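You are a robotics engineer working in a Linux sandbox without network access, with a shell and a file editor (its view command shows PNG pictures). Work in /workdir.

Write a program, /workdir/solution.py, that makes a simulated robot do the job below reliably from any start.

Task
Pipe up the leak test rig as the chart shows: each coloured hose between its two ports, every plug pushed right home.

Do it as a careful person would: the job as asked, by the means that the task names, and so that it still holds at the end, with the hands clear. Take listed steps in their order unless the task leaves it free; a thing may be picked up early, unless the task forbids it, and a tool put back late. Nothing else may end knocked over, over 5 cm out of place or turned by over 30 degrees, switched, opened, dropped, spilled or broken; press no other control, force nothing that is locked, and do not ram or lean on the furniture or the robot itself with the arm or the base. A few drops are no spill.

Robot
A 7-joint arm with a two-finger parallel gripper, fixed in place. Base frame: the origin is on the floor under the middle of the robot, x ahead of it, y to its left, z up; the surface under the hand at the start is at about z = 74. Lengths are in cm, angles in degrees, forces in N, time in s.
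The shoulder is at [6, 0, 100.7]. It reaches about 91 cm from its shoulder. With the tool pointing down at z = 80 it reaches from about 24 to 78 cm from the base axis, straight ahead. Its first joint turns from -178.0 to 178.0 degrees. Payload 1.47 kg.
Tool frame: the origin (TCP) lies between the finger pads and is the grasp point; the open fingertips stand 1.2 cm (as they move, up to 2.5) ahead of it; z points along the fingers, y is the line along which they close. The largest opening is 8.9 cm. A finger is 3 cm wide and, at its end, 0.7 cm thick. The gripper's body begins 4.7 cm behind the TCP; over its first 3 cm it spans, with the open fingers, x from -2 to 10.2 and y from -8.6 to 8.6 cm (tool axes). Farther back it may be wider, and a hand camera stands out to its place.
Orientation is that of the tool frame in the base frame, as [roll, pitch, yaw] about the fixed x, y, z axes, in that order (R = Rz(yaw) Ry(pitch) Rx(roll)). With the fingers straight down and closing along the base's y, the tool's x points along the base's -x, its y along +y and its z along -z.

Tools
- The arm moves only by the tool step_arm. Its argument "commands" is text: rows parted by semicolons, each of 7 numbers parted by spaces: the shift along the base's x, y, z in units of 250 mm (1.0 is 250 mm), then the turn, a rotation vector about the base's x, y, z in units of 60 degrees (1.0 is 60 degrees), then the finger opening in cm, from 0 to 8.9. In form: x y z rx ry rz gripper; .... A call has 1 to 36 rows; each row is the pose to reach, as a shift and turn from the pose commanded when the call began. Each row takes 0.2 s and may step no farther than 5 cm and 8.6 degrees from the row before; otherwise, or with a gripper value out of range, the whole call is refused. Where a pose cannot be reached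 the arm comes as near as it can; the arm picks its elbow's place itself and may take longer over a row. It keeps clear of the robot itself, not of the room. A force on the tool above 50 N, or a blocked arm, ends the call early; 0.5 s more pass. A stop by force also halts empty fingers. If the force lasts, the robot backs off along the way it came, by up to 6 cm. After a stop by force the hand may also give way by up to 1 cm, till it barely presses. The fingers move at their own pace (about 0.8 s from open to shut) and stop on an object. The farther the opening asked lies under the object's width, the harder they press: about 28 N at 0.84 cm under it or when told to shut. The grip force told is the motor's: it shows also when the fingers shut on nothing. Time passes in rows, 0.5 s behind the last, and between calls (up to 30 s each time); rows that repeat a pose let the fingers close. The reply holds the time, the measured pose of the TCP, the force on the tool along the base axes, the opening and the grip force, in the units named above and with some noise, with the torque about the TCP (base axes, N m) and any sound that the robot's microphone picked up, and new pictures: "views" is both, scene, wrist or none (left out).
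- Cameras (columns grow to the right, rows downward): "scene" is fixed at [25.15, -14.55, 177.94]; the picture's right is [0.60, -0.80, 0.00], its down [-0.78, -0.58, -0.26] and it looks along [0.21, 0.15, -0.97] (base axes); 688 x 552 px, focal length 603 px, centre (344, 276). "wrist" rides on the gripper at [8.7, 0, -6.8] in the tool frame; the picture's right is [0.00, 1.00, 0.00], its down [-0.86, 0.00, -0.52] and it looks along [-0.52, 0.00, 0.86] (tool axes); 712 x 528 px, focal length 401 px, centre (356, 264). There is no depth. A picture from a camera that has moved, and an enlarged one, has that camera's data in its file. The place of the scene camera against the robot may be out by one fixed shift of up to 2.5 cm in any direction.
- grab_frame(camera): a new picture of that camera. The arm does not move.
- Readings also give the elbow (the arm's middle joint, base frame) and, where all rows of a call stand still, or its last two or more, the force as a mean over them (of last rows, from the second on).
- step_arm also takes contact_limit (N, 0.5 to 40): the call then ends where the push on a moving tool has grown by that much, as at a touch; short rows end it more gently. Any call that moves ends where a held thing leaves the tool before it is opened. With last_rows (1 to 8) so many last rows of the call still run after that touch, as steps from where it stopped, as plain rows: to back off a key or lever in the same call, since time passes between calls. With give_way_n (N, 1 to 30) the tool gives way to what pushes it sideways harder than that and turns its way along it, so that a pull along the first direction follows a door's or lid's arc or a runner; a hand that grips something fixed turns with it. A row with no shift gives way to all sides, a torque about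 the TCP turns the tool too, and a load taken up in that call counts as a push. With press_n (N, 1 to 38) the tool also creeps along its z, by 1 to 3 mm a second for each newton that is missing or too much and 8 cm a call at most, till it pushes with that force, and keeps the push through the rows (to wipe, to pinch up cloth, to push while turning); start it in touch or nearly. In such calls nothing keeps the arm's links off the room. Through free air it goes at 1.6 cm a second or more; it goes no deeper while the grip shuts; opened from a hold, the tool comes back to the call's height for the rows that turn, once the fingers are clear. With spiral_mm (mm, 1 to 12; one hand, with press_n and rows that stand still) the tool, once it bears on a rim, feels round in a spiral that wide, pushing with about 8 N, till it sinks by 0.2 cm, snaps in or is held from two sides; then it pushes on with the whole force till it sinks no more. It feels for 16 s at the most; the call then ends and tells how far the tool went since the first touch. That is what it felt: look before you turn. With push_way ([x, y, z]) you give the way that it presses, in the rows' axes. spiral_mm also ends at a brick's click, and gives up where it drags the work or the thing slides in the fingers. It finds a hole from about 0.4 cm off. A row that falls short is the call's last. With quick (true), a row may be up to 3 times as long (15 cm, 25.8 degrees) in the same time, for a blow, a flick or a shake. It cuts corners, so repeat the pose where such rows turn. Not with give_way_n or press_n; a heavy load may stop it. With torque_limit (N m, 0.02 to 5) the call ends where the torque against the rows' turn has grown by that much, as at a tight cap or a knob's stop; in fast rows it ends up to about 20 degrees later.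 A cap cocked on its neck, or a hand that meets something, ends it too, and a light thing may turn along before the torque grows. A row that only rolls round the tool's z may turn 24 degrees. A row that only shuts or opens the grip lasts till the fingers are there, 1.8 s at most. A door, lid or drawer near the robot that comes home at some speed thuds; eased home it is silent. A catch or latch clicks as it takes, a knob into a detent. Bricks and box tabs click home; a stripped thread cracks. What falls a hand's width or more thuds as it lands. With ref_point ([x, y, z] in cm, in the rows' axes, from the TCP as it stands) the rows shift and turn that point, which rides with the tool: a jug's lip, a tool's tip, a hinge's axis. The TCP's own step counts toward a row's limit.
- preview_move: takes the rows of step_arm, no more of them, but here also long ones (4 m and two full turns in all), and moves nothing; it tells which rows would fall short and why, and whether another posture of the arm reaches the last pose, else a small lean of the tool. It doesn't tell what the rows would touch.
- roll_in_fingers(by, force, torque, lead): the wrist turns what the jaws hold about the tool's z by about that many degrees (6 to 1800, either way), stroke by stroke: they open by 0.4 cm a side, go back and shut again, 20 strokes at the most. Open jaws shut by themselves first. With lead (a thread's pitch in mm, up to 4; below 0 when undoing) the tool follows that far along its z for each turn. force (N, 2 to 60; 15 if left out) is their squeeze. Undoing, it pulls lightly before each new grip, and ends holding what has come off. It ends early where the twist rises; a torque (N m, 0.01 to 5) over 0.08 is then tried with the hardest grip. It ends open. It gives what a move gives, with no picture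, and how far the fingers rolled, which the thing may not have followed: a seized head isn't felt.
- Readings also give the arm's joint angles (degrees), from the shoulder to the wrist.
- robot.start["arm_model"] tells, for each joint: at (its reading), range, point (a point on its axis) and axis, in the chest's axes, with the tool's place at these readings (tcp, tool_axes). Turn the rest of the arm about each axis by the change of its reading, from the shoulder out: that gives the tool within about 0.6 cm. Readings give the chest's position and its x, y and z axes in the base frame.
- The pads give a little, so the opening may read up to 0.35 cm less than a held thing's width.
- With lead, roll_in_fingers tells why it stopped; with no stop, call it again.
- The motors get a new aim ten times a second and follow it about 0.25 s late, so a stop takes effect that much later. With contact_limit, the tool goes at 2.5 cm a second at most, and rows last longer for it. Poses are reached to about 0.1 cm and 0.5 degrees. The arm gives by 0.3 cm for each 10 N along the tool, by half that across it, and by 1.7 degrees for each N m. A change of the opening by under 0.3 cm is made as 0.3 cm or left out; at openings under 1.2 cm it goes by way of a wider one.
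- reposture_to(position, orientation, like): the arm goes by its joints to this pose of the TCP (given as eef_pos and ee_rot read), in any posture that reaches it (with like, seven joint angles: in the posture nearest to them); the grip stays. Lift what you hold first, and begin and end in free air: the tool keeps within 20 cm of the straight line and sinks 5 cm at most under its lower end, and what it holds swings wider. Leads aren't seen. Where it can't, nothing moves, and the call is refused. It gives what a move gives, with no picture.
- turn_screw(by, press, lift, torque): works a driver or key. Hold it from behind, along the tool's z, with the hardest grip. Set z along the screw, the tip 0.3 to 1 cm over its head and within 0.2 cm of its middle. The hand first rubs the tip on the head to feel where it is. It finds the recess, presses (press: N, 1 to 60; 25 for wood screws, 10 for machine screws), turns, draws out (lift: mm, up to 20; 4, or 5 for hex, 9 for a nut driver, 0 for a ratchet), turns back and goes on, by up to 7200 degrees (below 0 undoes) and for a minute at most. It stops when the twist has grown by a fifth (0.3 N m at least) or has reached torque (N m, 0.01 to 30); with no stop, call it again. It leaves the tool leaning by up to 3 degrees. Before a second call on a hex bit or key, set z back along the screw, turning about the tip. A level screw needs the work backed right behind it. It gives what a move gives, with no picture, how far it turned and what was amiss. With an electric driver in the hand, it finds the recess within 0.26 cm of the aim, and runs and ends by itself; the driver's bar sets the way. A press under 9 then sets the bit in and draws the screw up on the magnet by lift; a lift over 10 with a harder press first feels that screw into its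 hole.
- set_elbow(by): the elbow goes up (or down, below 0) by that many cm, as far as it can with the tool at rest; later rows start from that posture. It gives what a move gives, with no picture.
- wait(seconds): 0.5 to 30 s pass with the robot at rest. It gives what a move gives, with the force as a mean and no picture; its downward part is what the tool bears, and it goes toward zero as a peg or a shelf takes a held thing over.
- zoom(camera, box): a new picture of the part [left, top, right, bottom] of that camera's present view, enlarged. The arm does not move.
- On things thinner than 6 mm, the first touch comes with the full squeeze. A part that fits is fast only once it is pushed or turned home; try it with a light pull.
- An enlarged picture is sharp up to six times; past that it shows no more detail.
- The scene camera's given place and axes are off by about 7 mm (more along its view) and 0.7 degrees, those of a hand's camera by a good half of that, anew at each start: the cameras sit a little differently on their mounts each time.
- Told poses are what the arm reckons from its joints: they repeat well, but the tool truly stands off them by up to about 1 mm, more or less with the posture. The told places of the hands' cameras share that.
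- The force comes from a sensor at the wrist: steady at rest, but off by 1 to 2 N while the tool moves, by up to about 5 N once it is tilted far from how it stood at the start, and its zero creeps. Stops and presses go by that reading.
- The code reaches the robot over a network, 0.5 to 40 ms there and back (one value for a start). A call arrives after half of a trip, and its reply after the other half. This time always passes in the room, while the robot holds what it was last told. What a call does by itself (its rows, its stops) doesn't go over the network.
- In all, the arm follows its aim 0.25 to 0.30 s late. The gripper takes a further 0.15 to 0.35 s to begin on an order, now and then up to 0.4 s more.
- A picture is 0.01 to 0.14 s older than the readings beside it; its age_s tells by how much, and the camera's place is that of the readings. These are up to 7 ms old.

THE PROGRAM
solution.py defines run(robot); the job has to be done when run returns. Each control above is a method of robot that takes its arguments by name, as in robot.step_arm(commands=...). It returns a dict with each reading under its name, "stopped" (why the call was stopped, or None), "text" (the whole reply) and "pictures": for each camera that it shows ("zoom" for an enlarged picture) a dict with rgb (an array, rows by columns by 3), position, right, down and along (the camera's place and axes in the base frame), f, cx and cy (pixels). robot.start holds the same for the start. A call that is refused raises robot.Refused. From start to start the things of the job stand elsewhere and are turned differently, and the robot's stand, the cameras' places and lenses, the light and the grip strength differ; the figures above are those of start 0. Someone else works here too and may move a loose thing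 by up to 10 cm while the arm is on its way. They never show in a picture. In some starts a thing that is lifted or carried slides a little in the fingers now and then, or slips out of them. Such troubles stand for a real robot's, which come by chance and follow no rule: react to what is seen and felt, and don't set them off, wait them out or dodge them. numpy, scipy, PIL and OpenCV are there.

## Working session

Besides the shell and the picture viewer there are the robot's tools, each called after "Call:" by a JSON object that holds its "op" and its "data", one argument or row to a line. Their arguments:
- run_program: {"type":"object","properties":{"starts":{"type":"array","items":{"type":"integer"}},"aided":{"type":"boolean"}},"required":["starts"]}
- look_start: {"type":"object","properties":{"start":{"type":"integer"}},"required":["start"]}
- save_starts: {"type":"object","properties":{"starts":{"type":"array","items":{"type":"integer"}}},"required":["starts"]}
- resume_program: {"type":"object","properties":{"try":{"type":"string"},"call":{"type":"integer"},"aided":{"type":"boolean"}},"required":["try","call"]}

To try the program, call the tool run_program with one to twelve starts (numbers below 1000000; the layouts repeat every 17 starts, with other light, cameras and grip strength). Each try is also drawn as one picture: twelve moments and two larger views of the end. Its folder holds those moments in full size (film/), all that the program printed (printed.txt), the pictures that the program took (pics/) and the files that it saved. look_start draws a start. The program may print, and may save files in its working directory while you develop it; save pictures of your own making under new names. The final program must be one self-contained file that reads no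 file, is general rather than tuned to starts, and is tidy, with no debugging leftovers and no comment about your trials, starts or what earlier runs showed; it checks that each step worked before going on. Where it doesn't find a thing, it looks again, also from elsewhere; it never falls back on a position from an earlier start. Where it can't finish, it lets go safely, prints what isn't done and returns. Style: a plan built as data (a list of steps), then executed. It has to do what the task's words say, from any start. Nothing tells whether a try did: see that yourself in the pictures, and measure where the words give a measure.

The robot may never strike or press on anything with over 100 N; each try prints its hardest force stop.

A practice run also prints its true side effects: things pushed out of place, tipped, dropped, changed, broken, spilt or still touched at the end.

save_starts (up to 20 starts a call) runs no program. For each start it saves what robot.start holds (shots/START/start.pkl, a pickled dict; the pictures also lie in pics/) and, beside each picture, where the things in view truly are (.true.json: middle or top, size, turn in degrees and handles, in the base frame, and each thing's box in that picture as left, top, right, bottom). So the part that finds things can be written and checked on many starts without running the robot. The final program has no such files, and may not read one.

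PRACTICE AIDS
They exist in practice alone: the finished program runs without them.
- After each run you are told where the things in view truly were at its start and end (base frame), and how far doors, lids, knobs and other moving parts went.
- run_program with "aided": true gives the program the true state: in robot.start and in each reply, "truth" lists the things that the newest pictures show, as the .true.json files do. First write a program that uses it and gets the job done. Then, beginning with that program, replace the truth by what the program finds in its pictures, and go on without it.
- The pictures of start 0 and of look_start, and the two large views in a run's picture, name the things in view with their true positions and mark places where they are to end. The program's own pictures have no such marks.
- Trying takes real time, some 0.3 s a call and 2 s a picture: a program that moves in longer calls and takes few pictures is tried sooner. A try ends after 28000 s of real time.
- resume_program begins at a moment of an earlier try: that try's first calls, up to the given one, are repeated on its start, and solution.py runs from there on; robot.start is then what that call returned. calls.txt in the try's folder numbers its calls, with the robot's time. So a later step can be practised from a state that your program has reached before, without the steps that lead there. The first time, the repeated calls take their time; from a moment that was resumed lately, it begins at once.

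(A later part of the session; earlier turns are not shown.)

```bash
cd /workdir; ls; ls my src my/src 2>/dev/null; wc -l src/*.py my/src/*.py 2>/dev/null
```

```text
__pycache__
ba0.py
col.py
dev.py
ed.py
exp.py
exp2.py
g.py
load.py
my
pics
prof.py
runs
seg.py
sheet.py
shots
solution.py
spy.py
src
start0
t1.py
t10.py
t11.py
t12.py
t13.py
t14.py
t15.py
t16.py
t17.py
t18.py
t19.py
t2.py
t20.py
t21.py
t22.py
t23.py
t24.py
t25.py
t26.py
t27.py
t28.py
t29.py
t3.py
t4.py
t5.py
t6.py
t7.py
t8.py
t9.py
tr.sh
my:
A.npy
R.npy
a.png
b.png
cal6.pkl
dev_solution.py
e1.py
e10.py
e2.py
e3.py
e4.py
e5.py
e6.py
e7.py
e8.py
e9.py
held.pkl
layouts.pkl
s1.png
scenes0.png
scenes1.png
scenes2.png
sheet.png
src_020
src_024
src_025
src_old
stand.pkl
stand2.pkl
white.pkl
wrists.png

src:
a_base.py
b_rig.py
c_plug.py
d_room.py
e_job.py
  344 src/a_base.py
   87 src/b_rig.py
  252 src/c_plug.py
  244 src/d_room.py
  720 src/e_job.py
 1647 total
```

```bash
cd /workdir; cat src/a_base.py src/b_rig.py
```

```text
"""Pipes up the leak test rig: five hoses, ten push-in plugs."""
import itertools
from collections import Counter

import cv2
import numpy as np
from scipy import ndimage
from scipy.optimize import least_squares
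from scipy.spatial import cKDTree
from scipy.spatial.transform import Rotation, Slerp

UP = np.array([0.0, 0.0, 1.0])

# The rig in its own frame: u to the right, v to the back, w above the table; port B is at u = v = 0.
PORTS = {
    "IN": (-10.0, 0.0, 4.7), "A": (-5.0, 0.0, 4.7), "B": (0.0, 0.0, 4.7),
    "C": (5.0, 0.0, 4.7), "D": (10.0, 0.0, 4.7),
    "AIR": (-14.8, -8.8, 4.3), "SHUT": (-8.8, -9.8, 4.3), "OPEN": (-1.8, -9.8, 4.3),
    "FILL": (10.5, -9.8, 4.3), "SENSE": (15.0, -9.8, 4.3),
}
NOMINAL_TABLE = 74.0

# The rig's chart: each hose with its front and its back port.
CHART = [("blue", "AIR", "IN"), ("red", "OPEN", "A"), ("yellow", "SHUT", "B"),
         ("green", "SENSE", "C"), ("white", "FILL", "D")]
COLOURS = [colour for colour, _, _ in CHART]
HOSE_LENGTH = 36.0
# Hue, its spread and the least saturation.
HUES = {"blue": (218, 14, 0.42), "green": (136, 24, 0.44), "red": (6, 11, 0.46),
        "yellow": (47.5, 6, 0.58), "brass": (40, 12, 0.38)}

# A plug along its axis, from its middle towards its tip.
TIP, FACE, PINCH, SHOULDER = 2.4, 0.9, -0.9, -1.5
BODY_RADIUS, STEM_RADIUS = 0.75, 0.28

# The hand in the tool frame.
LENS = np.array([8.7, 0.0, -6.8])
LENS_AXIS = np.array([-0.5155, 0.0, 0.8569])


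class Trouble(Exception):
    """A step did not work out."""


def unit(v):
    v = np.asarray(v, float)
    return v / np.linalg.norm(v)


def heading(degrees):
    return np.array([np.cos(np.radians(degrees)), np.sin(np.radians(degrees)), 0.0])


def azimuth(v):
    return np.degrees(np.arctan2(v[1], v[0]))


def wrap(degrees):
    return (degrees + 180.0) % 360.0 - 180.0


def ramp(x, zero, one):
    return np.clip((x - zero) / (one - zero), 0, 1)


def sample(layer, pixels, outside=0.0):
    return ndimage.map_coordinates(layer, [pixels[..., 1], pixels[..., 0]], order=1, cval=outside)


def turn_between(a, b):
    return np.degrees(Rotation.from_matrix(b @ a.T).magnitude())


def hand_frame(side, tilt=0.0):
    """Tool axes with the camera towards azimuth `side`; `tilt` swings the fingers that way."""
    h, a = heading(side), np.radians(tilt)
    z = h * np.sin(a) - UP * np.cos(a)
    x = h * np.cos(a) + UP * np.sin(a)
    return np.column_stack([x, np.cross(z, x), z])


def viewpoint(target, side, tilt, distance):
    """The tool pose whose camera looks at `target`."""
    R = hand_frame(side, tilt)
    return target - R @ (LENS + LENS_AXIS * distance), R


class Kinematics:
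    def __init__(self, start):
        model = start["arm_model"]
        self.zero = np.array(model["at"], float)
        self.limits = np.array(model["range"], float)
        self.chest = np.array(start["chest position"], float)
        self.points = np.array(model["point"], float) + self.chest
        self.axes = np.array([unit(a) for a in model["axis"]])
        self.skews = [np.cross(np.eye(3), a) for a in self.axes]
        self.tcp = np.array(model["tcp"], float) + self.chest
        self.tool = Rotation.from_matrix(np.array(model["tool_axes"], float).T).as_matrix()
        self.shoulder = self.points[0]

    def forward(self, q):
        """Tool position and axes, and each joint's point and axis."""
        R, t, points, axes = np.eye(3), np.zeros(3), [], []
        for angle, p, a, K in zip(np.radians(q - self.zero), self.points, self.axes, self.skews):
            points.append(R @ p + t)
            axes.append(R @ a)
            E = np.eye(3) + np.sin(angle) * K + (1 - np.cos(angle)) * K @ K
            t, R = t + R @ (p - E @ p), R @ E
        return R @ self.tcp + t, R @ self.tool, np.array(points), np.array(axes)

    def solve(self, p, R, seed):
        """Joint angles near `seed` with the elbow high, or None."""
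        q = np.array(seed, float)
        low, high = self.limits[:, 0] + 3, self.limits[:, 1] - 3
        low[3], high[3] = 25.0, 153.0
        for i in range(45):
            x, Rq, points, axes = self.forward(q)
            error = np.r_[p - x, 20 * cv2.Rodrigues(R @ Rq.T)[0].ravel()]
            J = np.vstack([np.cross(axes, x - points).T, 20 * axes.T])
            free = ~(((q <= low) & (J.T @ error < 0)) | ((q >= high) & (J.T @ error > 0)))
            J = J * free
            inverse = J.T @ np.linalg.inv(J @ J.T + 0.5 * np.eye(6))
            pull = np.zeros(7)
            pull[2] = -0.4 * np.radians(q[2]) * (i < 20)
            step = np.degrees(inverse @ (error - J @ pull) + pull)
            largest = np.abs(step).max()
            q = np.clip(q + step * min(1.0, 25.0 / (largest + 1e-9)), low, high)
            if largest < 0.05:
                break
        return q if np.linalg.norm(error) < 0.15 and abs(q[2]) < 50 else None

    def wrist(self, p, R):
        """About where the wrist is for this tool pose, from the shoulder."""
        return p - 24.7 * R[:, 2] - self.shoulder

    def posture(self, p, R, near=None):
        """An upright posture for this tool pose, or None if it is out of reach."""
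        wrist = self.wrist(p, R)
        if not 32 < np.linalg.norm(wrist) < 71 or np.linalg.norm(wrist[:2]) < 19:
            return None
        bearing = azimuth(wrist)
        roll = -wrap(azimuth(R[:, 1]) + 90 - bearing)
        rolls = [roll] if abs(roll) < 140 else [roll, -roll]
        found = [self.solve(p, R, [bearing, 10, 0, 105, 0, 70, np.clip(r, -165, 165)]) for r in rolls]
        found = [q for q in found if q is not None and q[1] > -55 and abs(q[2]) < 30 and abs(q[4]) < 110 and -25 < q[5] < 165]
        ideal = np.zeros(7) if near is None else np.asarray(near)
        return min(found, key=lambda q: abs(q[2]) + 0.1 * abs(q[6] - ideal[6]), default=None)


def colour_cast(rgb):
    """The channel gains that the picture's grey things show."""
    sample = rgb[::4, ::4].reshape(-1, 3).astype(np.float32)
    top = sample.max(axis=1)
    greys = sample[(top - sample.min(axis=1) < 0.24 * top) & (top > 45) & (top < 235)]
    if len(greys) < 500:
        return np.ones(3, np.float32)
    return np.median(greys / greys.mean(axis=1, keepdims=True), axis=0)


class Picture:
    """A picture with its camera; `mount` corrects the camera's told place."""

    def __init__(self, data, mount=np.zeros(6), cast=None):
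        self.cast = colour_cast(data["rgb"]) if cast is None else cast
        self.image = cv2.GaussianBlur(data["rgb"].astype(np.float32) / self.cast, (0, 0), 0.6)
        self.size = np.array(self.image.shape[1::-1])
        self.layers = {}
        self.f = float(data["f"])
        self.centre = np.array([data["cx"], data["cy"]], float) - 0.5
        self.told = np.array(data["position"], float), np.column_stack([data["right"], data["down"], data["along"]])
        self.set_mount(mount)

    def set_mount(self, mount):
        position, axes = self.told
        self.position = position + axes @ mount[:3]
        self.axes = axes @ cv2.Rodrigues(np.array(mount[3:6], float))[0]

    def project(self, points):
        local = (points - self.position) @ self.axes
        return self.centre + self.f * local[..., :2] / np.maximum(local[..., 2:], 1e-3)

    def rays(self, pixels):
        flat = (np.asarray(pixels, float) - self.centre) / self.f
        return flat @ self.axes[:, :2].T + self.axes[:, 2]

    def on_level(self, pixels, z):
        rays = self.rays(pixels)
        return self.position + rays * (z - self.position[2]) / np.minimum(rays[..., 2:], -1e-3)

    def shows(self, points, margin=0):
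        uv = self.project(points)
        return np.all((uv >= margin) & (uv <= self.size - 1 - margin), axis=-1)

    def creaminess(self):
        """The white hose is a little warmer in tint than bare metal."""
        r, _, b = cv2.split(cv2.GaussianBlur(self.image, (0, 0), 0.8))
        return ramp((r - b) / (r + 1), 0.005, 0.03)

    def share(self, colour):
        """How far each pixel has this colour, 0 to 1."""
        if colour not in self.layers:
            hue, saturation, value = cv2.split(cv2.cvtColor(self.image, cv2.COLOR_RGB2HSV))
            if colour == "white":
                dull = value[(saturation < 0.2) & (value > 40)]
                table = np.percentile(dull, 25) if dull.size else 80.0
                ground = np.clip(cv2.morphologyEx(value, cv2.MORPH_OPEN, np.ones((41, 41))), 0.55 * table, table)
                layer = ramp(saturation, 0.24, 0.16) * ramp(value / ground, 1.4, 1.8) * self.creaminess()
            else:
                middle, width, least = HUES[colour]
                layer = ramp(np.abs(wrap(hue - middle)), 1.4 * width, width)
                layer *= ramp(saturation, least - 0.1, least) * ramp(value, 22, 40)
            self.layers[colour] = layer
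        return self.layers[colour]

    def hoses(self):
        """How far each pixel has the colour of any hose."""
        if "hoses" not in self.layers:
            self.layers["hoses"] = np.max([self.share(colour) for colour in COLOURS], axis=0)
        return self.layers["hoses"]

    def strands(self, colour, scale):
        """The thin things of this colour, a little widened; `scale` is in pixels for each cm."""
        def disc(width):
            return cv2.getStructuringElement(cv2.MORPH_ELLIPSE, (int(width * scale) | 1,) * 2)
        mask = (self.share(colour) > 0.5).astype(np.uint8)
        broad = cv2.dilate(cv2.morphologyEx(mask, cv2.MORPH_OPEN, disc(2.0)), disc(1.0))
        thin = cv2.morphologyEx(mask & (1 - broad), cv2.MORPH_OPEN, disc(0.25))
        return cv2.dilate(thin, disc(0.4)).astype(np.float32)

    def contrast(self, colour):
        """A layer that drops where a thing of this colour ends."""
        if ("contrast", colour) not in self.layers:
            r, g, b = cv2.split(self.image)
            warm = np.minimum(r, 1.3 * g) - b
            layer = {"blue": b - r, "green": g - np.maximum(r, b), "red": r - g, "yellow": warm, "brass": warm,
                     "white": (np.minimum(np.minimum(r, g), b) - 0.5 * np.abs(r - b)) * (0.6 + 0.4 * self.creaminess())}[colour]
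            self.layers["contrast", colour] = np.sqrt(np.maximum(layer, 0) + 25)
        return self.layers["contrast", colour]


class Arm:
    """Moves and pictures, with the last reading kept."""

    def __init__(self, robot):
        self.robot = robot
        self.kin = Kinematics(robot.start)
        self.mount = np.zeros(6)
        self.cast = None
        self.jaws = 8.9
        self.heard = ""
        self.take(robot.start)

    def take(self, reply):
        self.reading = reply
        self.p = np.array(reply["eef_pos"], float)
        self.R = Rotation.from_euler("xyz", reply["ee_rot"], degrees=True).as_matrix()
        self.q = np.array(reply["joint angles"], float)
        self.force = np.array(reply["wrist_force"], float)
        self.opening = float(reply["opening"])
        self.heard += str(reply.get("heard") or "")
        return reply

    def send(self, poses, **options):
        """One call with a row for each (position, axes)."""
        rows = []
        for p, R in poses:
            turn = Rotation.from_matrix(R @ self.R.T).as_rotvec(degrees=True)
            rows.append(" ".join(f"{v:.5f}" for v in (*(p - self.p) / 25, *turn / 60, self.jaws)))
        try:
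            return self.take(self.robot.step_arm(commands="; ".join(rows), **options))
        except self.robot.Refused as refusal:
            raise Trouble(f"a move was refused: {refusal}")

    def move(self, *targets, step=4.5, turn=8.0, settle=0, **options):
        """Straight lines through the target poses; returns whether the last was reached."""
        poses, (p0, R0) = [], (self.p, self.R)
        for p, R in targets:
            spin = Rotation.from_matrix(R @ R0.T).as_rotvec()
            n = int(np.ceil(max(np.linalg.norm(p - p0) / step, np.degrees(np.linalg.norm(spin)) / turn, 1e-3)))
            poses += [(p0 + (p - p0) * k / n, Rotation.from_rotvec(spin * k / n).as_matrix() @ R0)
                      for k in range(1, n + 1)]
            p0, R0 = p, R
        poses += poses[-1:] * settle
        for first in range(0, len(poses), 36):
            chunk = poses[first:first + 36]
            self.send(chunk, **options)
            if self.reading["stopped"] or np.linalg.norm(self.p - chunk[-1][0]) > 0.45:
                return False
        return turn_between(self.R, R0) < 3

    def swing(self, q, pose=None, splits=2):
        """By the joints to this posture, whose tool pose may be given exactly."""
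        p, R = pose or self.kin.forward(q)[:2]
        angles = Rotation.from_matrix(R).as_euler("xyz", degrees=True)
        try:
            self.take(self.robot.reposture_to(position=p.tolist(), orientation=angles.tolist(), like=q.tolist()))
        except self.robot.Refused:
            if not splits:
                raise Trouble("the arm cannot get there")
            self.swing((self.q + q) / 2, None, splits - 1)
            self.swing(q, pose, splits - 1)

    def glide(self, point, *targets, step=3.5, ease=0):
        """Takes a point of the tool along straight lines, turning the way round that the joints allow.

        The pace rises and falls over `ease` rows, so that a hanging hose does not swing."""
        q0, p0, R0 = self.q, self.p, self.R
        places, turns = [p0 + R0 @ point], [R0]
        for p, R in targets:
            q = self.kin.posture(p, R, q0)
            if q is None:
                raise Trouble("out of reach")
            slack = [Rotation.from_matrix(S @ self.kin.forward(k)[1].T).as_rotvec() for S, k in ((R0, q0), (R, q))]
            for t in np.linspace(0, 1, 21)[1:]:
                tool, axes, joints, _ = self.kin.forward(q0 + t * (q - q0))
                S = Rotation.from_rotvec((1 - t) * slack[0] + t * slack[1]).as_matrix() @ axes
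                place = (1 - t) * (p0 + R0 @ point) + t * (p + R @ point)
                wrist = joints[5] - self.kin.shoulder
                shifted = wrist + place - S @ point - tool
                overreach = max(np.linalg.norm(shifted) - max(np.linalg.norm(wrist) + 0.1, 63), 0)
                places.append(place - overreach * unit(shifted))
                turns.append(S)
            q0, p0, R0 = q, p, R
        rows = np.maximum(np.linalg.norm(np.diff(places, axis=0), axis=1) / step,
                          np.array(list(map(turn_between, turns, turns[1:]))) / 7.0)
        knots = np.r_[0, np.cumsum(rows + 1e-6)]
        pace = np.convolve(np.ones(int(np.ceil(knots[-1]))), np.ones(ease + 1))
        times = np.minimum(np.cumsum(pace) / pace.sum(), 1) * knots[-1]
        axes = Slerp(knots, Rotation.from_matrix(turns))(times).as_matrix()
        path = np.column_stack([np.interp(times, knots, column) for column in np.transpose(places)])
        if not self.move(*zip(path - axes @ point, axes), step=4.9, turn=8.4) and not self.reading["stopped"]:
            self.swing(q0, (p0, R0))

    def set_jaws(self, opening):
        self.jaws = opening
        self.send([(self.p, self.R)])

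    def picture(self):
        picture = Picture(self.robot.grab_frame(camera="wrist")["pictures"]["wrist"], self.mount)
        self.cast = picture.cast
        return picture

    def close_up(self, box):
        return Picture(self.robot.zoom(camera="wrist", box=box)["pictures"]["zoom"], self.mount, self.cast)


def brass_rings(picture):
    """Pixel centres of brass patches with a bore in the middle."""
    r, g, b = cv2.split(picture.image)
    brass = (r - b > np.clip(0.24 * r, 18, 40)) & (g - b > 0.11 * r) & (r > 0.93 * g) & (r - g < 0.4 * r)
    outlines, nesting = cv2.findContours(brass.astype(np.uint8), cv2.RETR_CCOMP, cv2.CHAIN_APPROX_NONE)
    centres = []
    for outline, (_, _, child, parent) in zip(outlines, [] if nesting is None else nesting[0]):
        area = cv2.contourArea(outline)
        if parent >= 0 or child < 0 or area < 30 or area < 0.88 * cv2.contourArea(cv2.convexHull(outline)):
            continue
        m = cv2.moments(outline)
        centre = np.array([m["m10"], m["m01"]]) / m["m00"]
        level = picture.on_level(outline[:, 0].astype(float), NOMINAL_TABLE + 4.5)
        if 1.1 < cv2.contourArea(level[:, :2].astype(np.float32)) < 3.6 and picture.shows(level, 2).all():
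            centres.append(centre)
    return np.array(centres).reshape(-1, 2)


class Rig:
    """The rig's frame: origin on the table under port B, `right` the azimuth of its u axis."""

    def __init__(self, origin, right):
        self.origin, self.right = np.array(origin, float), float(right)
        self.table = self.origin[2]
        self.axes = np.column_stack([heading(right), heading(right + 90), UP])

    def world(self, local):
        return self.origin + np.asarray(local, float) @ self.axes.T

    def local(self, world):
        return (world - self.origin) @ self.axes

    def port(self, name):
        return self.world(PORTS[name])


def match_rig(picture):
    """The rig whose port pattern best explains the brass rings in the picture, or None."""
    seen = picture.on_level(brass_rings(picture), NOMINAL_TABLE + 4.5)[:, :2] @ [1, 1j]
    model = np.array([u + 1j * v for u, v, _ in PORTS.values()])
    best, best_score = None, 0.0
    for a, b in itertools.combinations(seen, 2):
        for i, j in itertools.permutations(range(len(model)), 2):
            span = model[j] - model[i]
            if abs(span) < 8 or abs(abs(b - a) / abs(span) - 1) > 0.06:
                continue
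            spin = (b - a) / span
            gaps = np.abs((a + (model - model[i]) * spin)[:, None] - seen).min(axis=1)
            hits = gaps < 0.6
            score = hits.sum() - gaps[hits].mean()
            if hits.sum() >= 6 and hits[:5].any() and hits[5:].sum() >= 2 and score > best_score:
                origin = a - model[i] * spin
                best, best_score = Rig([origin.real, origin.imag, NOMINAL_TABLE], np.angle(spin, deg=True)), score
    return best


def calibrate(rig, pictures):
    """Fits the rig's place and the camera's mounting to the ports in several pictures."""
    model = np.array(list(PORTS.values()))
    sightings = []
    for picture in pictures:
        picture.set_mount(np.zeros(6))
        rings = brass_rings(picture)
        gaps = np.linalg.norm(picture.on_level(rings, rig.table + 4.5)[:, None, :2] - rig.world(model)[:, :2], axis=2)
        near = gaps.min(axis=1) < 2.0
        if near.sum() >= 3:
            sightings.append((picture, model[gaps.argmin(axis=1)[near]], rings[near]))
    if len(sightings) < 3:
        raise Trouble("too few ports seen")

    def misfit(x):
        trial, errors = Rig(x[6:9], x[9]), []
        for picture, ports, rings in sightings:
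            picture.set_mount(x[:6])
            points = trial.world(ports)
            depth = (points - picture.position) @ picture.axes[:, 2:]
            errors.append(((picture.project(points) - rings) * depth / picture.f).ravel() / 0.06)
        return np.concatenate(errors + [x[:3] / 0.4, x[3:6] / 0.008])

    fit = least_squares(misfit, np.r_[np.zeros(6), rig.origin, rig.right], loss="soft_l1", x_scale="jac")
    if np.median(np.abs(fit.fun)) > 2:
        raise Trouble("the ports do not fit the rig's pattern")
    for picture in pictures:
        picture.set_mount(fit.x[:6])
    return Rig(fit.x[6:9], fit.x[9]), fit.x[:6]
```

```bash
cd /workdir; cat src/c_plug.py src/d_room.py
```

```text
class Plug:
    def __init__(self, colour, middle, axis, score=0.0):
        self.colour, self.middle, self.axis, self.score = colour, np.array(middle, float), unit(axis), score

    def at(self, along):
        return self.middle + along * self.axis


def probes(alongs, acrosses, body, brass):
    """Points beside a plug's axis, with the weight of its own colour and of brass there."""
    n = len(alongs) * len(acrosses)
    return [(s, t, body / n, brass / n) for s in alongs for t in acrosses]


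LIKENESS = np.array(
    probes([-1.3, -0.8, -0.3, 0.2, 0.6], [-0.52, 0, 0.52], 0.56, 0) + probes([-2.0, -2.8, -3.4], [0], 0.16, 0)
    + probes([-1.1, -0.3, 0.5], [-1.05, 1.05], -0.3, 0) + probes([-2.5, -3.1], [-0.75, 0.75], -0.16, 0)
    + probes([1.5, 1.8, 2.1], [0], 0, 0.28) + probes([1.55, 2.0], [-0.62, 0.62], -0.2, -0.1)
    + probes([2.9, 3.3], [0], -0.06, -0.14))


def likeness(picture, colour, middles, axes):
    """How much the picture looks like a plug at each of these poses, up to 1."""
    across = np.cross(axes, middles - picture.position)
    across /= np.linalg.norm(across, axis=-1, keepdims=True) + 1e-9
    points = middles[..., None, :] + LIKENESS[:, :1] * axes[..., None, :] + LIKENESS[:, 1:2] * across[..., None, :]
    pixels = picture.project(points)
    return (sample(picture.share(colour), pixels) @ LIKENESS[:, 2]
            + sample(picture.share("brass"), pixels) @ LIKENESS[:, 3])


def thick_spots(picture, colour, rig):
    """Pixels amid patches of this colour that are about as wide as a plug; on the table, brass must be near."""
    mask = cv2.morphologyEx((picture.share(colour) > 0.5).astype(np.uint8), cv2.MORPH_CLOSE, np.ones((3, 3)))
    radius = cv2.GaussianBlur(cv2.distanceTransform(mask, cv2.DIST_L2, 5), (0, 0), 1.2)
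    rows, columns = np.nonzero((radius > 2) & (radius >= cv2.dilate(radius, np.ones((5, 5))) - 0.3))
    pixels = np.column_stack([columns, rows]).astype(float)
    places = picture.on_level(pixels, rig.table + 1.5)
    scale = picture.f / ((places - picture.position) @ picture.axes[:, 2])
    size = radius[rows, columns] / scale
    to_brass = cv2.distanceTransform((picture.share("brass") < 0.5).astype(np.uint8), cv2.DIST_L2, 3)[rows, columns] / scale
    overhangs = np.abs(rig.local(places)[:, 1] - TABLE_FRONT + 6) < 7
    good = (size > 0.4) & (size < 1.5) & ((to_brass < 3.5) | overhangs)
    spots = []
    for i in sorted(np.flatnonzero(good), key=lambda i: abs(size[i] - 0.75) + (to_brass[i] > 3.5)):
        if len(spots) < 40 and all(np.linalg.norm(pixels[i] - other) > 0.6 * scale[i] for other in spots):
            spots.append(pixels[i])
    return spots


def outline(picture, middle, axis):
    """Points on a plug's outline as the camera sees it, their outward normals, and which are brass."""
    sight = unit(middle - picture.position)
    across = unit(np.cross(axis, sight))
    ahead = unit(axis - (axis @ sight) * sight)
    depth = np.cross(axis, across)
    rows = []
    for side in (-across, across):
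        rows += [(s * axis + BODY_RADIUS * side, side, False) for s in np.linspace(SHOULDER + 0.2, FACE - 0.3, 6)]
        rows += [(-1.7 * axis + 0.62 * side, unit(side - 0.65 * ahead), False), (-2.2 * axis + 0.455 * side, side, False)]
        corners = [FACE * axis + 0.5 * side + k * 0.41 * depth for k in (-1, 1)]
        rows += [(max(corners, key=lambda p: unit(middle + p - picture.position) @ ahead), ahead, False)] * 2
        rows += [(s * axis + STEM_RADIUS * side, side, True) for s in (1.35, 1.6)]
    for normal in (ahead, unit(ahead + 0.7 * across), unit(ahead - 0.7 * across)):
        rows.append(((TIP - STEM_RADIUS) * axis + STEM_RADIUS * normal, normal, True))
    points, normals, brass = map(np.array, zip(*rows))
    return middle + points, normals, brass


def find_edges(picture, plug, reach):
    """Near each outline point, the pixel where the plug's colour ends; and its normal and weight."""
    points, normals, brass = outline(picture, plug.middle, plug.axis)
    offsets = np.linspace(-reach, reach, 25)
    pixels = picture.project(points[:, None] + offsets[:, None] * normals[:, None])
    profile = np.where(brass[:, None], sample(picture.contrast("brass"), pixels, 5.0),
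                       sample(picture.contrast(plug.colour), pixels, 5.0))
    drop = -ndimage.gaussian_filter1d(profile, 1.2, axis=1, order=1, mode="nearest")
    drop = np.maximum(drop * np.exp(-0.5 * (offsets / reach) ** 2), 0)
    peak = np.where(drop > 0.6 * drop.max(axis=1, keepdims=True), drop, 0) + 1e-9
    shift = peak @ offsets / peak.sum(axis=1)
    edges = picture.project(points + shift[:, None] * normals)
    way = pixels[:, -1] - pixels[:, 0]
    way /= np.linalg.norm(way, axis=1, keepdims=True) + 1e-9
    fall = profile[:, :8].max(axis=1) - profile[:, -8:].min(axis=1)
    return edges, way, ramp(fall, 0.4, 2.0) * picture.shows(points, 4)


def fit_plug(guess, pictures, stiffness, reaches=(0.4, 0.25, 0.16)):
    """Fits a plug's outline to the pictures; `stiffness` holds its middle and axis to the guess."""
    def moved(x):
        return Plug(guess.colour, guess.middle + x[:3], guess.axis + x[3:])

    def misfit(x, found):
        trial, errors = moved(x), [x * stiffness, [10 * guess.axis @ x[3:]]]
        for picture, (edges, way, weight) in zip(pictures, found):
            points = outline(picture, trial.middle, trial.axis)[0]
            scale = picture.f / np.linalg.norm(trial.middle - picture.position)
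            gap = np.sum((picture.project(points) - edges) * way, axis=1) / (0.5 + 0.012 * scale)
            errors.append(weight * np.sign(gap) * np.sqrt(2 * np.log1p(gap ** 2 / 2)))
        return np.concatenate(errors)

    x = np.zeros(6)
    for reach in reaches:
        found = [find_edges(picture, moved(x), reach) for picture in pictures]
        x = least_squares(misfit, x, args=(found,), max_nfev=8, x_scale=0.1).x
    plug = moved(x)
    plug.score = float(np.mean([likeness(p, plug.colour, plug.middle, plug.axis) for p in pictures]))
    return plug


def follow_plug(plug, picture):
    """The plug as a nearer picture shows it; it may have been pushed a little along the ground."""
    stiffness = np.array([3, 3, 60, 3, 3, 100.0])
    stayed = fit_plug(plug, [picture], stiffness, (0.3, 0.16))
    if stayed.score > 0.8:
        return stayed
    steps, turns = np.arange(-2.7, 2.8, 0.3), np.arange(-40, 41, 8.0)
    shifts = np.array(list(itertools.product(steps, steps, [0.0])))[:, None]
    middles, axes = np.broadcast_arrays(plug.middle + shifts, Rotation.from_rotvec(np.outer(turns, UP), degrees=True).apply(plug.axis))
    scores = likeness(picture, plug.colour, middles, axes) - 0.04 * np.linalg.norm(shifts, axis=-1) - 0.001 * np.abs(turns)
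    best = np.unravel_index(scores.argmax(), scores.shape)
    pushed = fit_plug(Plug(plug.colour, middles[best], axes[best]), [picture], stiffness, (0.3, 0.16))
    return pushed if pushed.score > max(stayed.score + 0.15, 0.74) else stayed


def flank(start, end, count, weight=1.0):
    """Edge points on both sides of a plug, between two (along, radius) places."""
    (s, r), (ds, dr) = start, np.subtract(end, start)
    return [(s + t * ds, k * (r + t * dr), 0, ds, k * dr, 0, weight) for t in (np.arange(count) + 0.5) / count for k in (-1, 1)]


def rim(along, radius, angles, weight=1.0):
    """Edge points round the near side of a plug."""
    return [(along, k * radius * np.sin(a), radius * np.cos(a), 0, k * np.cos(a), -np.sin(a), weight)
            for a in np.radians(angles) for k in (-1, 1)]


# A plug's edges: a point (along, across, towards the camera), the edge's direction there, and a weight.
EDGES = np.array(
    flank((2.2, 0.29), (2.34, 0.16), 1, 1.5) + flank((2.15, 0.3), (1.85, 0.3), 2) + flank((1.6, 0.3), (1.2, 0.3), 2)
    + flank((0.75, 0.71), (-1.4, 0.71), 6, 0.6) + flank((-1.53, 0.69), (-1.87, 0.46), 3) + flank((-1.95, 0.44), (-2.41, 0.42), 3)
    + rim(2.35, 0.14, (15, 45), 1.5) + rim(1.71, 0.275, (12, 36)) + rim(0.91, 0.66, (6, 18, 32, 46, 60))
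    + rim(-2.46, 0.42, (15, 40, 65)))


def edge_support(picture, middles, axes, blur, edges=EDGES):
    """How well the picture's edges, blurred by so many pixels, agree with a plug at each of these poses, up to 1."""
    image = cv2.GaussianBlur(np.sqrt(picture.image), (0, 0), blur) * np.float32((blur + 0.7) / 8)
    across = np.cross(axes, middles - picture.position)
    across /= np.linalg.norm(across, axis=1, keepdims=True)
    frames = np.stack([axes, across, np.cross(axes, across)], axis=1)
    points = middles[:, None] + edges[:, :3] @ frames
    pixels = picture.project(points)
    way = picture.project(points + 0.05 * edges[:, 3:6] @ frames) - pixels
    way /= np.linalg.norm(way, axis=-1, keepdims=True) + 1e-9
    dx, dy = (cv2.remap(cv2.Sobel(image, cv2.CV_32F, k, 1 - k), pixels.astype(np.float32), None, cv2.INTER_LINEAR) for k in (1, 0))
    step = np.linalg.norm(dx * way[..., 1:] - dy * way[..., :1], axis=-1)
    step = np.maximum(step - 0.5 * np.linalg.norm(dx * way[..., :1] + dy * way[..., 1:], axis=-1), 0)
    return np.average(step / (step + 0.5), axis=1, weights=edges[:, 6])


def fit_held(picture, held, p, R):
    """How a plug sits between the pads of a hand at (p, R): it may have slid, pivoted and yawed there."""
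    ahead, beside = unit(held.axis * [1, 0, 1]), np.array([0.0, 1.0, 0.0])
    frame = np.array([ahead, np.cross(beside, ahead), beside])

    def poses(trials):
        pitch, yaw = trials[:, 3], trials[:, 4]
        axes = np.column_stack([np.cos(pitch) * np.cos(yaw), np.sin(pitch) * np.cos(yaw), np.sin(yaw)]) @ frame
        return held.at(PINCH) * [1, 0, 1] + trials[:, :3] @ frame - PINCH * axes, axes

    random, scale = np.random.default_rng(0), picture.f / 13.4
    trials = random.normal((0.1, 0.1, 0, 0.1, 0), (0.45, 0.4, 0.07, 0.2, 0.12), (8000, 5))
    for blur, keep in zip((0.07, 0.055, 0.04, 0.03, 0.02, 0.02, 0.015, 0.015, 0.015), (400, 200, 120, 80, 60, 40, 30, 20, 20)):
        middles, axes = poses(trials)
        support = edge_support(picture, p + middles @ R.T, axes @ R.T, blur * scale)
        ranks = np.argsort(0.012 * np.log1p((trials / (0.3, 0.18, 0.08, 0.12, 0.12)) ** 2 / 2).sum(axis=1) - support)
        best, (i, j, k, m) = trials[ranks[:keep]], random.integers(keep, size=(4, 2500))
        bred = best[np.minimum(i, m)] + random.uniform(0.1, 0.6, (2500, 1)) * (best[j] - best[k])
        trials = np.vstack([best, random.normal(bred, blur * np.array([0.3, 0.5, 0.15, 0.15, 0.1]))])
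    mean = best[:8].mean(axis=0, keepdims=True)
    middles, axes = poses(mean - np.clip(mean, -0.08, 0.08) * [0, 0, 1, 0, 0])
    return Plug(held.colour, middles[0], axes[0], support[ranks[0]])


def standing_lift(pictures, colour, mouth):
    """How far above its seat a plug stands in a port, and how much it looks like one of this colour (1 or more)."""
    lifts, shapes, colours = np.arange(-0.4, 1.7, 0.1), [], []
    middles = mouth + np.outer(FACE + lifts, UP)
    for picture in pictures:
        if picture.shows(mouth + np.outer((0, 5), UP), 8).all():
            points, normals, brass = outline(picture, mouth + FACE * UP, -UP)
            points, normals = points[~brass] + lifts[:, None, None] * UP, normals[~brass]
            inner, outer = (sample(picture.share(colour), picture.project(points + k * normals)) for k in (-0.18, 0.18))
            colours.append(np.average(inner - outer, axis=1, weights=0.3 + np.abs(normals[:, 2])))
            shapes.append(edge_support(picture, middles, np.broadcast_to(-UP, middles.shape), 0.5, EDGES[EDGES[:, 0] < 1]))
    if not shapes:
        return 0.0, np.inf
    shape = np.mean(shapes, axis=0)
    return lifts[shape.argmax()], (np.mean(colours, axis=0) + 2 * shape).max()


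AXES = np.array([np.cos(np.radians(dip)) * heading(side) - np.sin(np.radians(dip)) * UP
                 for dip, gap in ((0, 12), (22, 15), (-22, 20), (45, 20), (68, 36), (88, 360))
                 for side in range(0, 360, gap)])


def find_plugs(pictures, colour, room, least=0.62):
    """Loose plugs of this colour, likeliest first; one picture finds only those that lie flat on the table."""
    table, stereo = room.rig.table, len(pictures) > 1
    heights = np.array([0.75, 1.3, 2.0, 2.8, 3.6, 4.4, 5.2, 6.1, 7.0, 8.0, 9.2, 0.0, -1.0, -2.2, -3.5, -5.0])
    heights, axes = (heights, AXES) if stereo else (heights[:1], AXES[AXES[:, 2] == 0])

    def credited(plug):
        """A plug that hangs over the table's edge hardly shows its brass."""
        plug.score += 0.15 * (plug.middle[2] < table and plug.axis[2] < -0.6)
        return plug

    guesses = []
    for picture in pictures:
        for pixel in thick_spots(picture, colour, room.rig):
            spots = np.array([picture.on_level(pixel, table + h) for h in heights])
            votes = sum(sample(other.share(colour), other.project(spots)) > 0.5 for other in pictures)
            spots = spots[(votes >= 1 + stereo) & room.may_hold_plug(spots)]
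            if not len(spots):
                continue
            middles = spots[:, None, None] + np.array([-0.1, 0.35, 0.8])[:, None, None] * axes
            scores = np.mean([likeness(other, colour, middles, np.broadcast_to(axes, middles.shape))
                              for other in pictures], axis=0)
            scores -= 0.04 * np.abs(axes[:, 2]) + 0.01 * np.abs(spots[:, None, None, 2] - table - 0.75)
            best = np.unravel_index(scores.argmax(), scores.shape)
            guesses.append(credited(Plug(colour, middles[best], axes[best[2]], scores[best])))
    stiffness = np.array([1, 1, 1, 2, 2, 2] if stereo else [1, 1, 50, 2, 2, 100], float)
    fits = []
    for guess in sorted(guesses, key=lambda g: -g.score):
        if guess.score > least - 0.15 and len(fits) < 6 and all(np.linalg.norm(guess.at(-0.3) - p.at(-0.3)) > 1.3 for p in fits):
            fits.append(credited(fit_plug(guess, pictures, stiffness)))

    def merit(plug):
        gap = min(end[2] - room.floor_under(end) for end in (plug.at(TIP), plug.at(SHOULDER)))
        return plug.score - 0.06 * np.clip(gap - 1.2, 0, 4)

    def overlap(a, b):
        return any(np.linalg.norm(np.cross(b.at(-0.3) - p.position, unit(a.at(-0.3) - p.position))) < 1.0 for p in pictures)

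    plugs = []
    for plug in sorted(fits, key=merit, reverse=True):
        if plug.score > least and room.may_hold_plug(plug.middle) and not any(overlap(plug, other) for other in plugs):
            plugs.append(plug)
    return [room.settled(plug) for plug in plugs[:2] if plug.score > plugs[0].score - 0.2]


# The rig's parts (u from, u to, v from, v to, top), the red button among them.
RIG_BLOCKS = np.array([
    (-18.5, 18.5, -15.5, 4.5, 0.5), (-12.4, 12.4, -2.8, 4.0, 4.7), (-16.8, -13.0, -10.6, -3.6, 4.3),
    (-16.7, -13.3, -7.1, -3.7, 6.2), (-10.3, -0.3, -11.3, -8.3, 4.3), (-0.3, 8.5, -10.8, -8.8, 3.8),
    (8.5, 17.0, -11.7, -7.8, 4.3)])
ARCHES = (-22.0, 22.0, -15.0, 5.0, 21.0)
TABLE_FRONT = -31.3
PEDESTAL_RADIUS = 22.0

# Balls (x, y, z, radius) that cover the hand and the wrist.
HAND = np.array([(x * sx, y * sy, z, r) for x, y, z, r in [
    (0.8, 3.2, -2.5, 1.0), (0.5, 5.3, -4.8, 1.2), (0.5, 5.3, -7.0, 1.2), (1.3, 3.8, -5.5, 1.1), (1.3, 0, -5.5, 1.1),
    (1.9, 3.4, -10.0, 1.3), (2.3, 2.3, -14.5, 1.5)] for sx in (-1, 1) for sy in (-1, 1)]
    + [(-4.9, y, z, 0.6) for y in (-1.2, 1.2) for z in (-8.5, -11.3)]
    + [(9.3, 0, -8.0, 2.0), (6.0, 0, -9.5, 1.5), (0, 0, -17.6, 4.3), (0, 0, -21.0, 5.0), (0, 0, -25.5, 6.5)])
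PAD_CORNER, PAD_ROUNDING = np.array([1.2, 0.0, 2.1]), 0.35
STEM_SHIFT, NECK_SHIFT = 2.9, -1.5


def finger_balls(opening):
    return np.array([(x * sx, (opening / 2 + r) * sy, z, r) for x, z, r in [
        (PAD_CORNER[0], PAD_CORNER[2], PAD_ROUNDING), (1.1, 1.4, 0.42), (1.0, 0.6, 0.55), (1.0, -1.0, 0.6)]
        for sx in (-1, 0, 1) for sy in (-1, 1)])


class Room:
    """What the hand must keep clear of: table, rig, the chart behind it and the plugs already in."""

    def __init__(self, rig):
        self.rig = rig
        self.filled = set()

    def gaps(self, points, arches=False, chart=True):
        u, v, w = np.moveaxis(self.rig.local(points), -1, 0)
        posts = [(a - 0.75, a + 0.75, b - 0.75, b + 0.75, c + 3.5) for a, b, c in map(PORTS.get, self.filled)]
        blocks = np.array([*RIG_BLOCKS, *posts, *([ARCHES] if arches and posts else [])]).T
        out = np.array([np.maximum(blocks[0] - u[..., None], u[..., None] - blocks[1]),
                        np.maximum(blocks[2] - v[..., None], v[..., None] - blocks[3]), w[..., None] - blocks[4]])
        to_blocks = np.linalg.norm(np.maximum(out, 0), axis=0) + np.minimum(out.max(axis=0), 0)
        to_chart = np.max([np.abs(u) - 36, (3.5 + 0.42 * w - v) * 0.92, w - 27.5], axis=0)
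        to_table = np.maximum(w, np.minimum(TABLE_FRONT - v, np.linalg.norm(points[..., :2], axis=-1) - PEDESTAL_RADIUS))
        return np.min([to_table, to_blocks.min(axis=-1), to_chart if chart else to_table], axis=0)

    def clearance(self, p, R, balls=HAND, arches=False):
        return (self.gaps(p + balls[:, :3] @ R.T, arches) - balls[:, 3]).min()

    def is_free(self, p, R, margin=2.0):
        return self.clearance(p, R, np.vstack([HAND, finger_balls(4.0)]), arches=True) > margin

    def may_hold_plug(self, points):
        """Whether a loose plug could be at these points."""
        local = self.rig.local(points)
        u, v, w = np.moveaxis(local, -1, 0)
        possible = (np.abs(u) < 62) & (-40 < v) & (v < 18) & ((self.gaps(points, chart=False) > 0.2) | (v < TABLE_FRONT))
        for port in self.filled:
            possible &= np.linalg.norm((local - PORTS[port] - 1.5 * UP) * [1, 1, 0.5], axis=-1) > 1.3
        return possible

    def is_amid_rig(self, point, margin=0.0):
        """Whether this point is over the rig, behind its front ports."""
        u, v, _ = self.rig.local(point)
        return abs(u) < 18 + margin and v > -10 - margin

    def is_at_plug(self, point):
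        return any(np.linalg.norm(point - self.rig.port(port) - FACE * UP) < 2 for port in self.filled)

    def crowding(self, port, turn):
        """How near the camera of a hand that leans this way at `port` comes to the hoses that are in."""
        tracks = [np.linspace(PORTS[ports[0]], PORTS[ports[-1]], 9)[:, :2] for ports in
                  ([name for name in pair if name in self.filled] for _, *pair in CHART) if ports]
        stalk = PORTS[port][:2] + np.outer((3, 5.5, 8, 10.5, 13), heading(turn)[:2])
        gaps = cKDTree(np.vstack(tracks + [(99, 99)])).query(stalk)[0]
        return np.maximum(1 - gaps / 4, 0).sum()

    def floor_under(self, point, reach=1.0):
        """The height of the highest surface at or beside this point."""
        u, v, _ = self.rig.local(point)
        tops = [top for u0, u1, v0, v1, top in RIG_BLOCKS if u0 - reach < u < u1 + reach and v0 - reach < v < v1 + reach]
        return self.rig.table + max(tops, default=0.0)

    def settled(self, plug):
        """The plug on the surface if it lies about flat there, else a little lower, so that the pads reach well round it."""
        slope = abs(plug.axis[2])
        gap = plug.middle[2] - self.floor_under(plug.middle, 0.0) - BODY_RADIUS - 1.2 * slope
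        return Plug(plug.colour, plug.middle - (gap if slope < 0.15 and abs(gap) < 0.42 else 0.1) * UP, plug.axis, plug.score)


class Grasp:
    """A hold on a plug with the fingers at `angle` to its axis, rolled about it and turned off it by `skew`."""

    def __init__(self, plug, angle, roll=0, skew=0, opening=3.0, shift=0.0):
        self.plug, self.angle, self.roll, self.skew, self.opening, self.shift = plug, angle, roll, skew, opening, shift
        level = np.cross(plug.axis, UP)
        top = unit(np.cross(level, plug.axis)) if np.linalg.norm(level) > 0.02 else heading(0)
        self.top = top = top * np.cos(np.radians(roll)) + np.cross(plug.axis, top) * np.sin(np.radians(roll))
        axis = plug.axis * np.cos(np.radians(skew)) + np.cross(top, plug.axis) * np.sin(np.radians(skew))
        sine, cosine = np.sin(np.radians(angle)), np.cos(np.radians(angle))
        x, y, z = axis * sine + top * cosine, np.cross(axis, top), axis * cosine - top * sine
        self.R = np.column_stack([x, y, z])
        if angle < 50:
            along, corner = FACE - 0.65 - 2 * PAD_CORNER[0] * sine, PAD_CORNER * [-1, 1, 1]
        else:
            along, corner = -0.3, PAD_CORNER * [0, 1, 1] + [0, 0, PAD_CORNER[0] * abs(cosine) / sine]
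        self.p = plug.at(-0.8) + (along + shift + 0.8) * axis - 0.25 * top - self.R @ corner
        self.way = unit(0.5 * top + UP - (UP @ y) * y)

    def renewed(self, plug):
        """The same hold, from the same side, on the plug as it is seen now."""
        top = Grasp(plug, self.angle).top
        roll = np.degrees(np.arctan2(self.top @ np.cross(plug.axis, top), self.top @ top))
        return Grasp(plug, self.angle, roll, self.skew, self.opening, self.shift)

    def swept(self):
        """Points beside the plug that the fingers pass as they shut."""
        sides = np.linspace(min(1.1, self.opening / 2), self.opening / 2 + 0.8, 5)
        along, across = np.meshgrid(np.linspace(-1.2, 1.2, 7) + self.shift, np.r_[sides, -sides])
        return self.plug.at(-0.8) + np.outer(along, np.cross(self.top, self.R[:, 1])) + np.outer(across, self.R[:, 1])

    def overlap(self, others):
        """How deep the fingers would run into these plugs."""
        balls = finger_balls(self.opening)
        centres = self.p + balls[:, :3] @ self.R.T + np.array([0, 0.8, 2])[:, None, None] * self.way
        depths = [0.0]
        for other in others:
            along = np.clip((centres - other.middle) @ other.axis, SHOULDER + 0.3, FACE - 0.3)
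            depths.append((BODY_RADIUS + 0.15 + balls[:, 3] - np.linalg.norm(centres - other.at(along[..., None]), axis=-1)).max())
        return max(depths)

    def brushing(self, hose):
        """How much the hand would push the plug's own hose aside on its way in."""
        balls = np.vstack([HAND, [(0, y, z, 1.2) for y in (-2, 2) for z in (-1, 1)]])
        centres = self.p + balls[:, :3] @ self.R.T + np.array([0, 2.5, 6, 10])[:, None, None] * self.way
        bend = np.clip(0.4 + balls[:, 3] - hose.query(centres, distance_upper_bound=7)[0], 0, 2)
        nearness = np.exp(-np.linalg.norm(centres - self.plug.middle, axis=-1) / 14)
        return np.log1p((bend * nearness).sum(axis=1).max())

    def is_clear(self, room, dig=0.15, margin=0.6):
        return all(room.clearance(self.p + d * self.way, self.R) > margin
                   and room.clearance(self.p + d * self.way, self.R, finger_balls(self.opening)) > -dig for d in (0, 2, 6))

    def sidestep(self, room):
        """Where a finger would stand on the rig's plate: the same hold once it has pushed the plug off the edge, or None."""
        plug, across = self.plug, unit(self.R[:, 1] * [1, 1, 0])
        if self.is_clear(room, 0.7, 0.3):
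            for step in (1.0, -1.0, 1.6, -1.6, 2.2, -2.2):
                pushed = self.renewed(Plug(plug.colour, plug.middle + step * across, plug.axis))
                if pushed.is_clear(room):
                    return pushed
        return None

    def is_in_reach(self, kin):
        q = kin.posture(self.p, self.R)
        return q is not None and abs(q[6]) < 170 and kin.posture(self.p + 10 * self.way, self.R) is not None


def clutter(grasp, pictures):
    """How much of the fingers' way is taken by hoses and other plugs."""
    points = grasp.swept()
    seen = [sample(p.hoses(), p.project(points)) for p in pictures if p.shows(points).all()]
    return float(np.min(seen, axis=0).mean()) if seen else 0.0


def raised_hose(plug, pictures, room):
    """Points where both pictures show this plug's hose off the ground, as a search tree."""
    steps = np.arange(-20, 20, 0.7)
    grid = np.stack(np.meshgrid(steps, steps, np.arange(1.6, 24, 0.7)), axis=-1).reshape(-1, 3)
    grid += plug.at(-6) * [1, 1, 0] + room.rig.table * UP
    for picture in pictures:
        scale = picture.f / np.linalg.norm(plug.middle - picture.position)
        grid = grid[sample(picture.strands(plug.colour, scale), picture.project(grid)) > 0.5]
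    grid = grid[np.linalg.norm(grid - plug.middle, axis=1) > 3.2]
    return cKDTree(np.vstack([grid[room.gaps(grid, chart=False) > 1.0], [plug.middle - 99 * UP]]))


def best_grasp(plugs, others, pictures, room, kin, angles, avoid):
    """The least awkward grasp that is clear and within reach, or None; `plugs` gives each plug's handicap."""
    options, shallow = [], angles[0] < 50
    bites = [(3.0, 0.0), (2.3, 0.0)] + ([] if shallow else [(3.0, 1.0), (2.3, 1.0), (1.6, STEM_SHIFT)])
    for plug, handicap in plugs.items():
        steep, hose = abs(plug.axis[2]), raised_hose(plug, pictures, room)
        near = [other for other in others if 0.5 < np.linalg.norm(other.middle - plug.middle) < 9]
        rolls = range(-180, 180, 15) if steep > 0.6 else (0, -10, 10, -20, 20, -32, 32, -45, 45)
        for roll, skew, (opening, shift) in itertools.product(rolls, (0, -6, 6, -12, 12) if shallow else (0, -12, 12, -22, 22), bites):
            if abs(skew) > 12 and opening < 3:
                continue
            base = (12 * clutter(Grasp(plug, angles[0], roll, skew, opening, shift), pictures) + (skew / (6 if shallow else 13)) ** 2
                    + abs(roll) / 30 * (1 - steep) + (3.0 - opening) + shift + 4 * (1 - plug.score) + handicap)
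            for rank, angle in enumerate((90,) if shift == STEM_SHIFT else angles):
                grasp = Grasp(plug, angle, roll, skew, opening, shift)
                overlap = grasp.overlap(near)
                if overlap > (0.35 if shallow else 1.05):
                    continue
                grasp.cost = base + 0.6 * rank + 14 * overlap + 3 * grasp.brushing(hose)
                grasp.cost += sum(3.0 for old in avoid if np.linalg.norm(old.p - grasp.p) < 2 and turn_between(old.R, grasp.R) < 20)
                options.append(grasp)
    best, reach_tests = None, 0
    for grasp in sorted(options, key=lambda g: g.cost):
        if best is not None and grasp.cost > best.cost or reach_tests > 200:
            break
        if not grasp.is_clear(room, 0.7, 0.3):
            continue
        grasp.cost += 0 if grasp.is_clear(room) else 1.5 if grasp.sidestep(room) else np.inf if shallow else 8
        if grasp.cost < (np.inf if best is None else best.cost):
            reach_tests += 1
            best = grasp if grasp.is_in_reach(kin) else best
    return best


def handedness(plug, plugs):
    """Of a hose that lies as a U: 1 if this plug has the other on its right, -1 if on its left, else 0."""
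    sides = [np.cross(plug.axis + other.axis, UP) @ (other.middle - plug.middle)
             for other in plugs if other is not plug and plug.axis @ other.axis > -0.5]
    return int(np.sign(sum(sides)))


def cover(pictures, upper, lower, points):
    """The area, in square cm, over which one hose is seen to lie across another; `points` are 0.2 cm apart."""
    area = 0.0
    for picture in pictures if len(points) else ():
        scale = picture.f / (picture.position[2] - points[0, 2])
        above, below = (picture.strands(colour, scale) * picture.share(colour) for colour in (upper, lower))
        spots = points[sample(above, picture.project(points)) > 0.5]
        bridged = np.zeros(len(spots), bool)
        for turn, gap in itertools.product(range(0, 180, 12), (0.7, 1.2)):
            line = spots[:, None] + np.outer((-gap - 0.8, -gap - 0.4, -gap, gap, gap + 0.4, gap + 0.8), heading(turn))
            bridged |= (sample(below, picture.project(line)) > 0.4).all(axis=1)
        area += 0.04 * bridged.sum()
    return area


def working_order(pictures, plugs, rig):
    """The chart's rows in an order that takes upper hoses first and leaves one side of each back port free."""
    u, v = (grid.ravel() for grid in np.meshgrid(np.arange(-56, 50, 0.2), np.arange(-32, 4, 0.2)))
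    points = rig.world(np.column_stack([u, v, np.full(len(u), 0.8)])[(np.abs(u) > 13) | (v < -12)])
    near = [cKDTree([p.at(-7) for p in plugs[colour]] + [999 * UP]).query(points)[0] < 13 for colour in COLOURS]
    areas = np.array([[cover(pictures, a, b, points[near[i] & near[j]]) if i != j else 0.0
                       for j, b in enumerate(COLOURS)] for i, a in enumerate(COLOURS)])
    lies_over = ramp(areas - areas.T, 0.15, 0.5)
    orders = [order for order in itertools.permutations(range(len(CHART)))
              if all(np.ptp(order[:k + 1]) == k for k in range(len(order)))]
    best = min(orders, key=lambda order: sum(lies_over[j, i] + 0.06 * (i > j) for i, j in itertools.combinations(order, 2)))
    return [CHART[i] for i in best]
```

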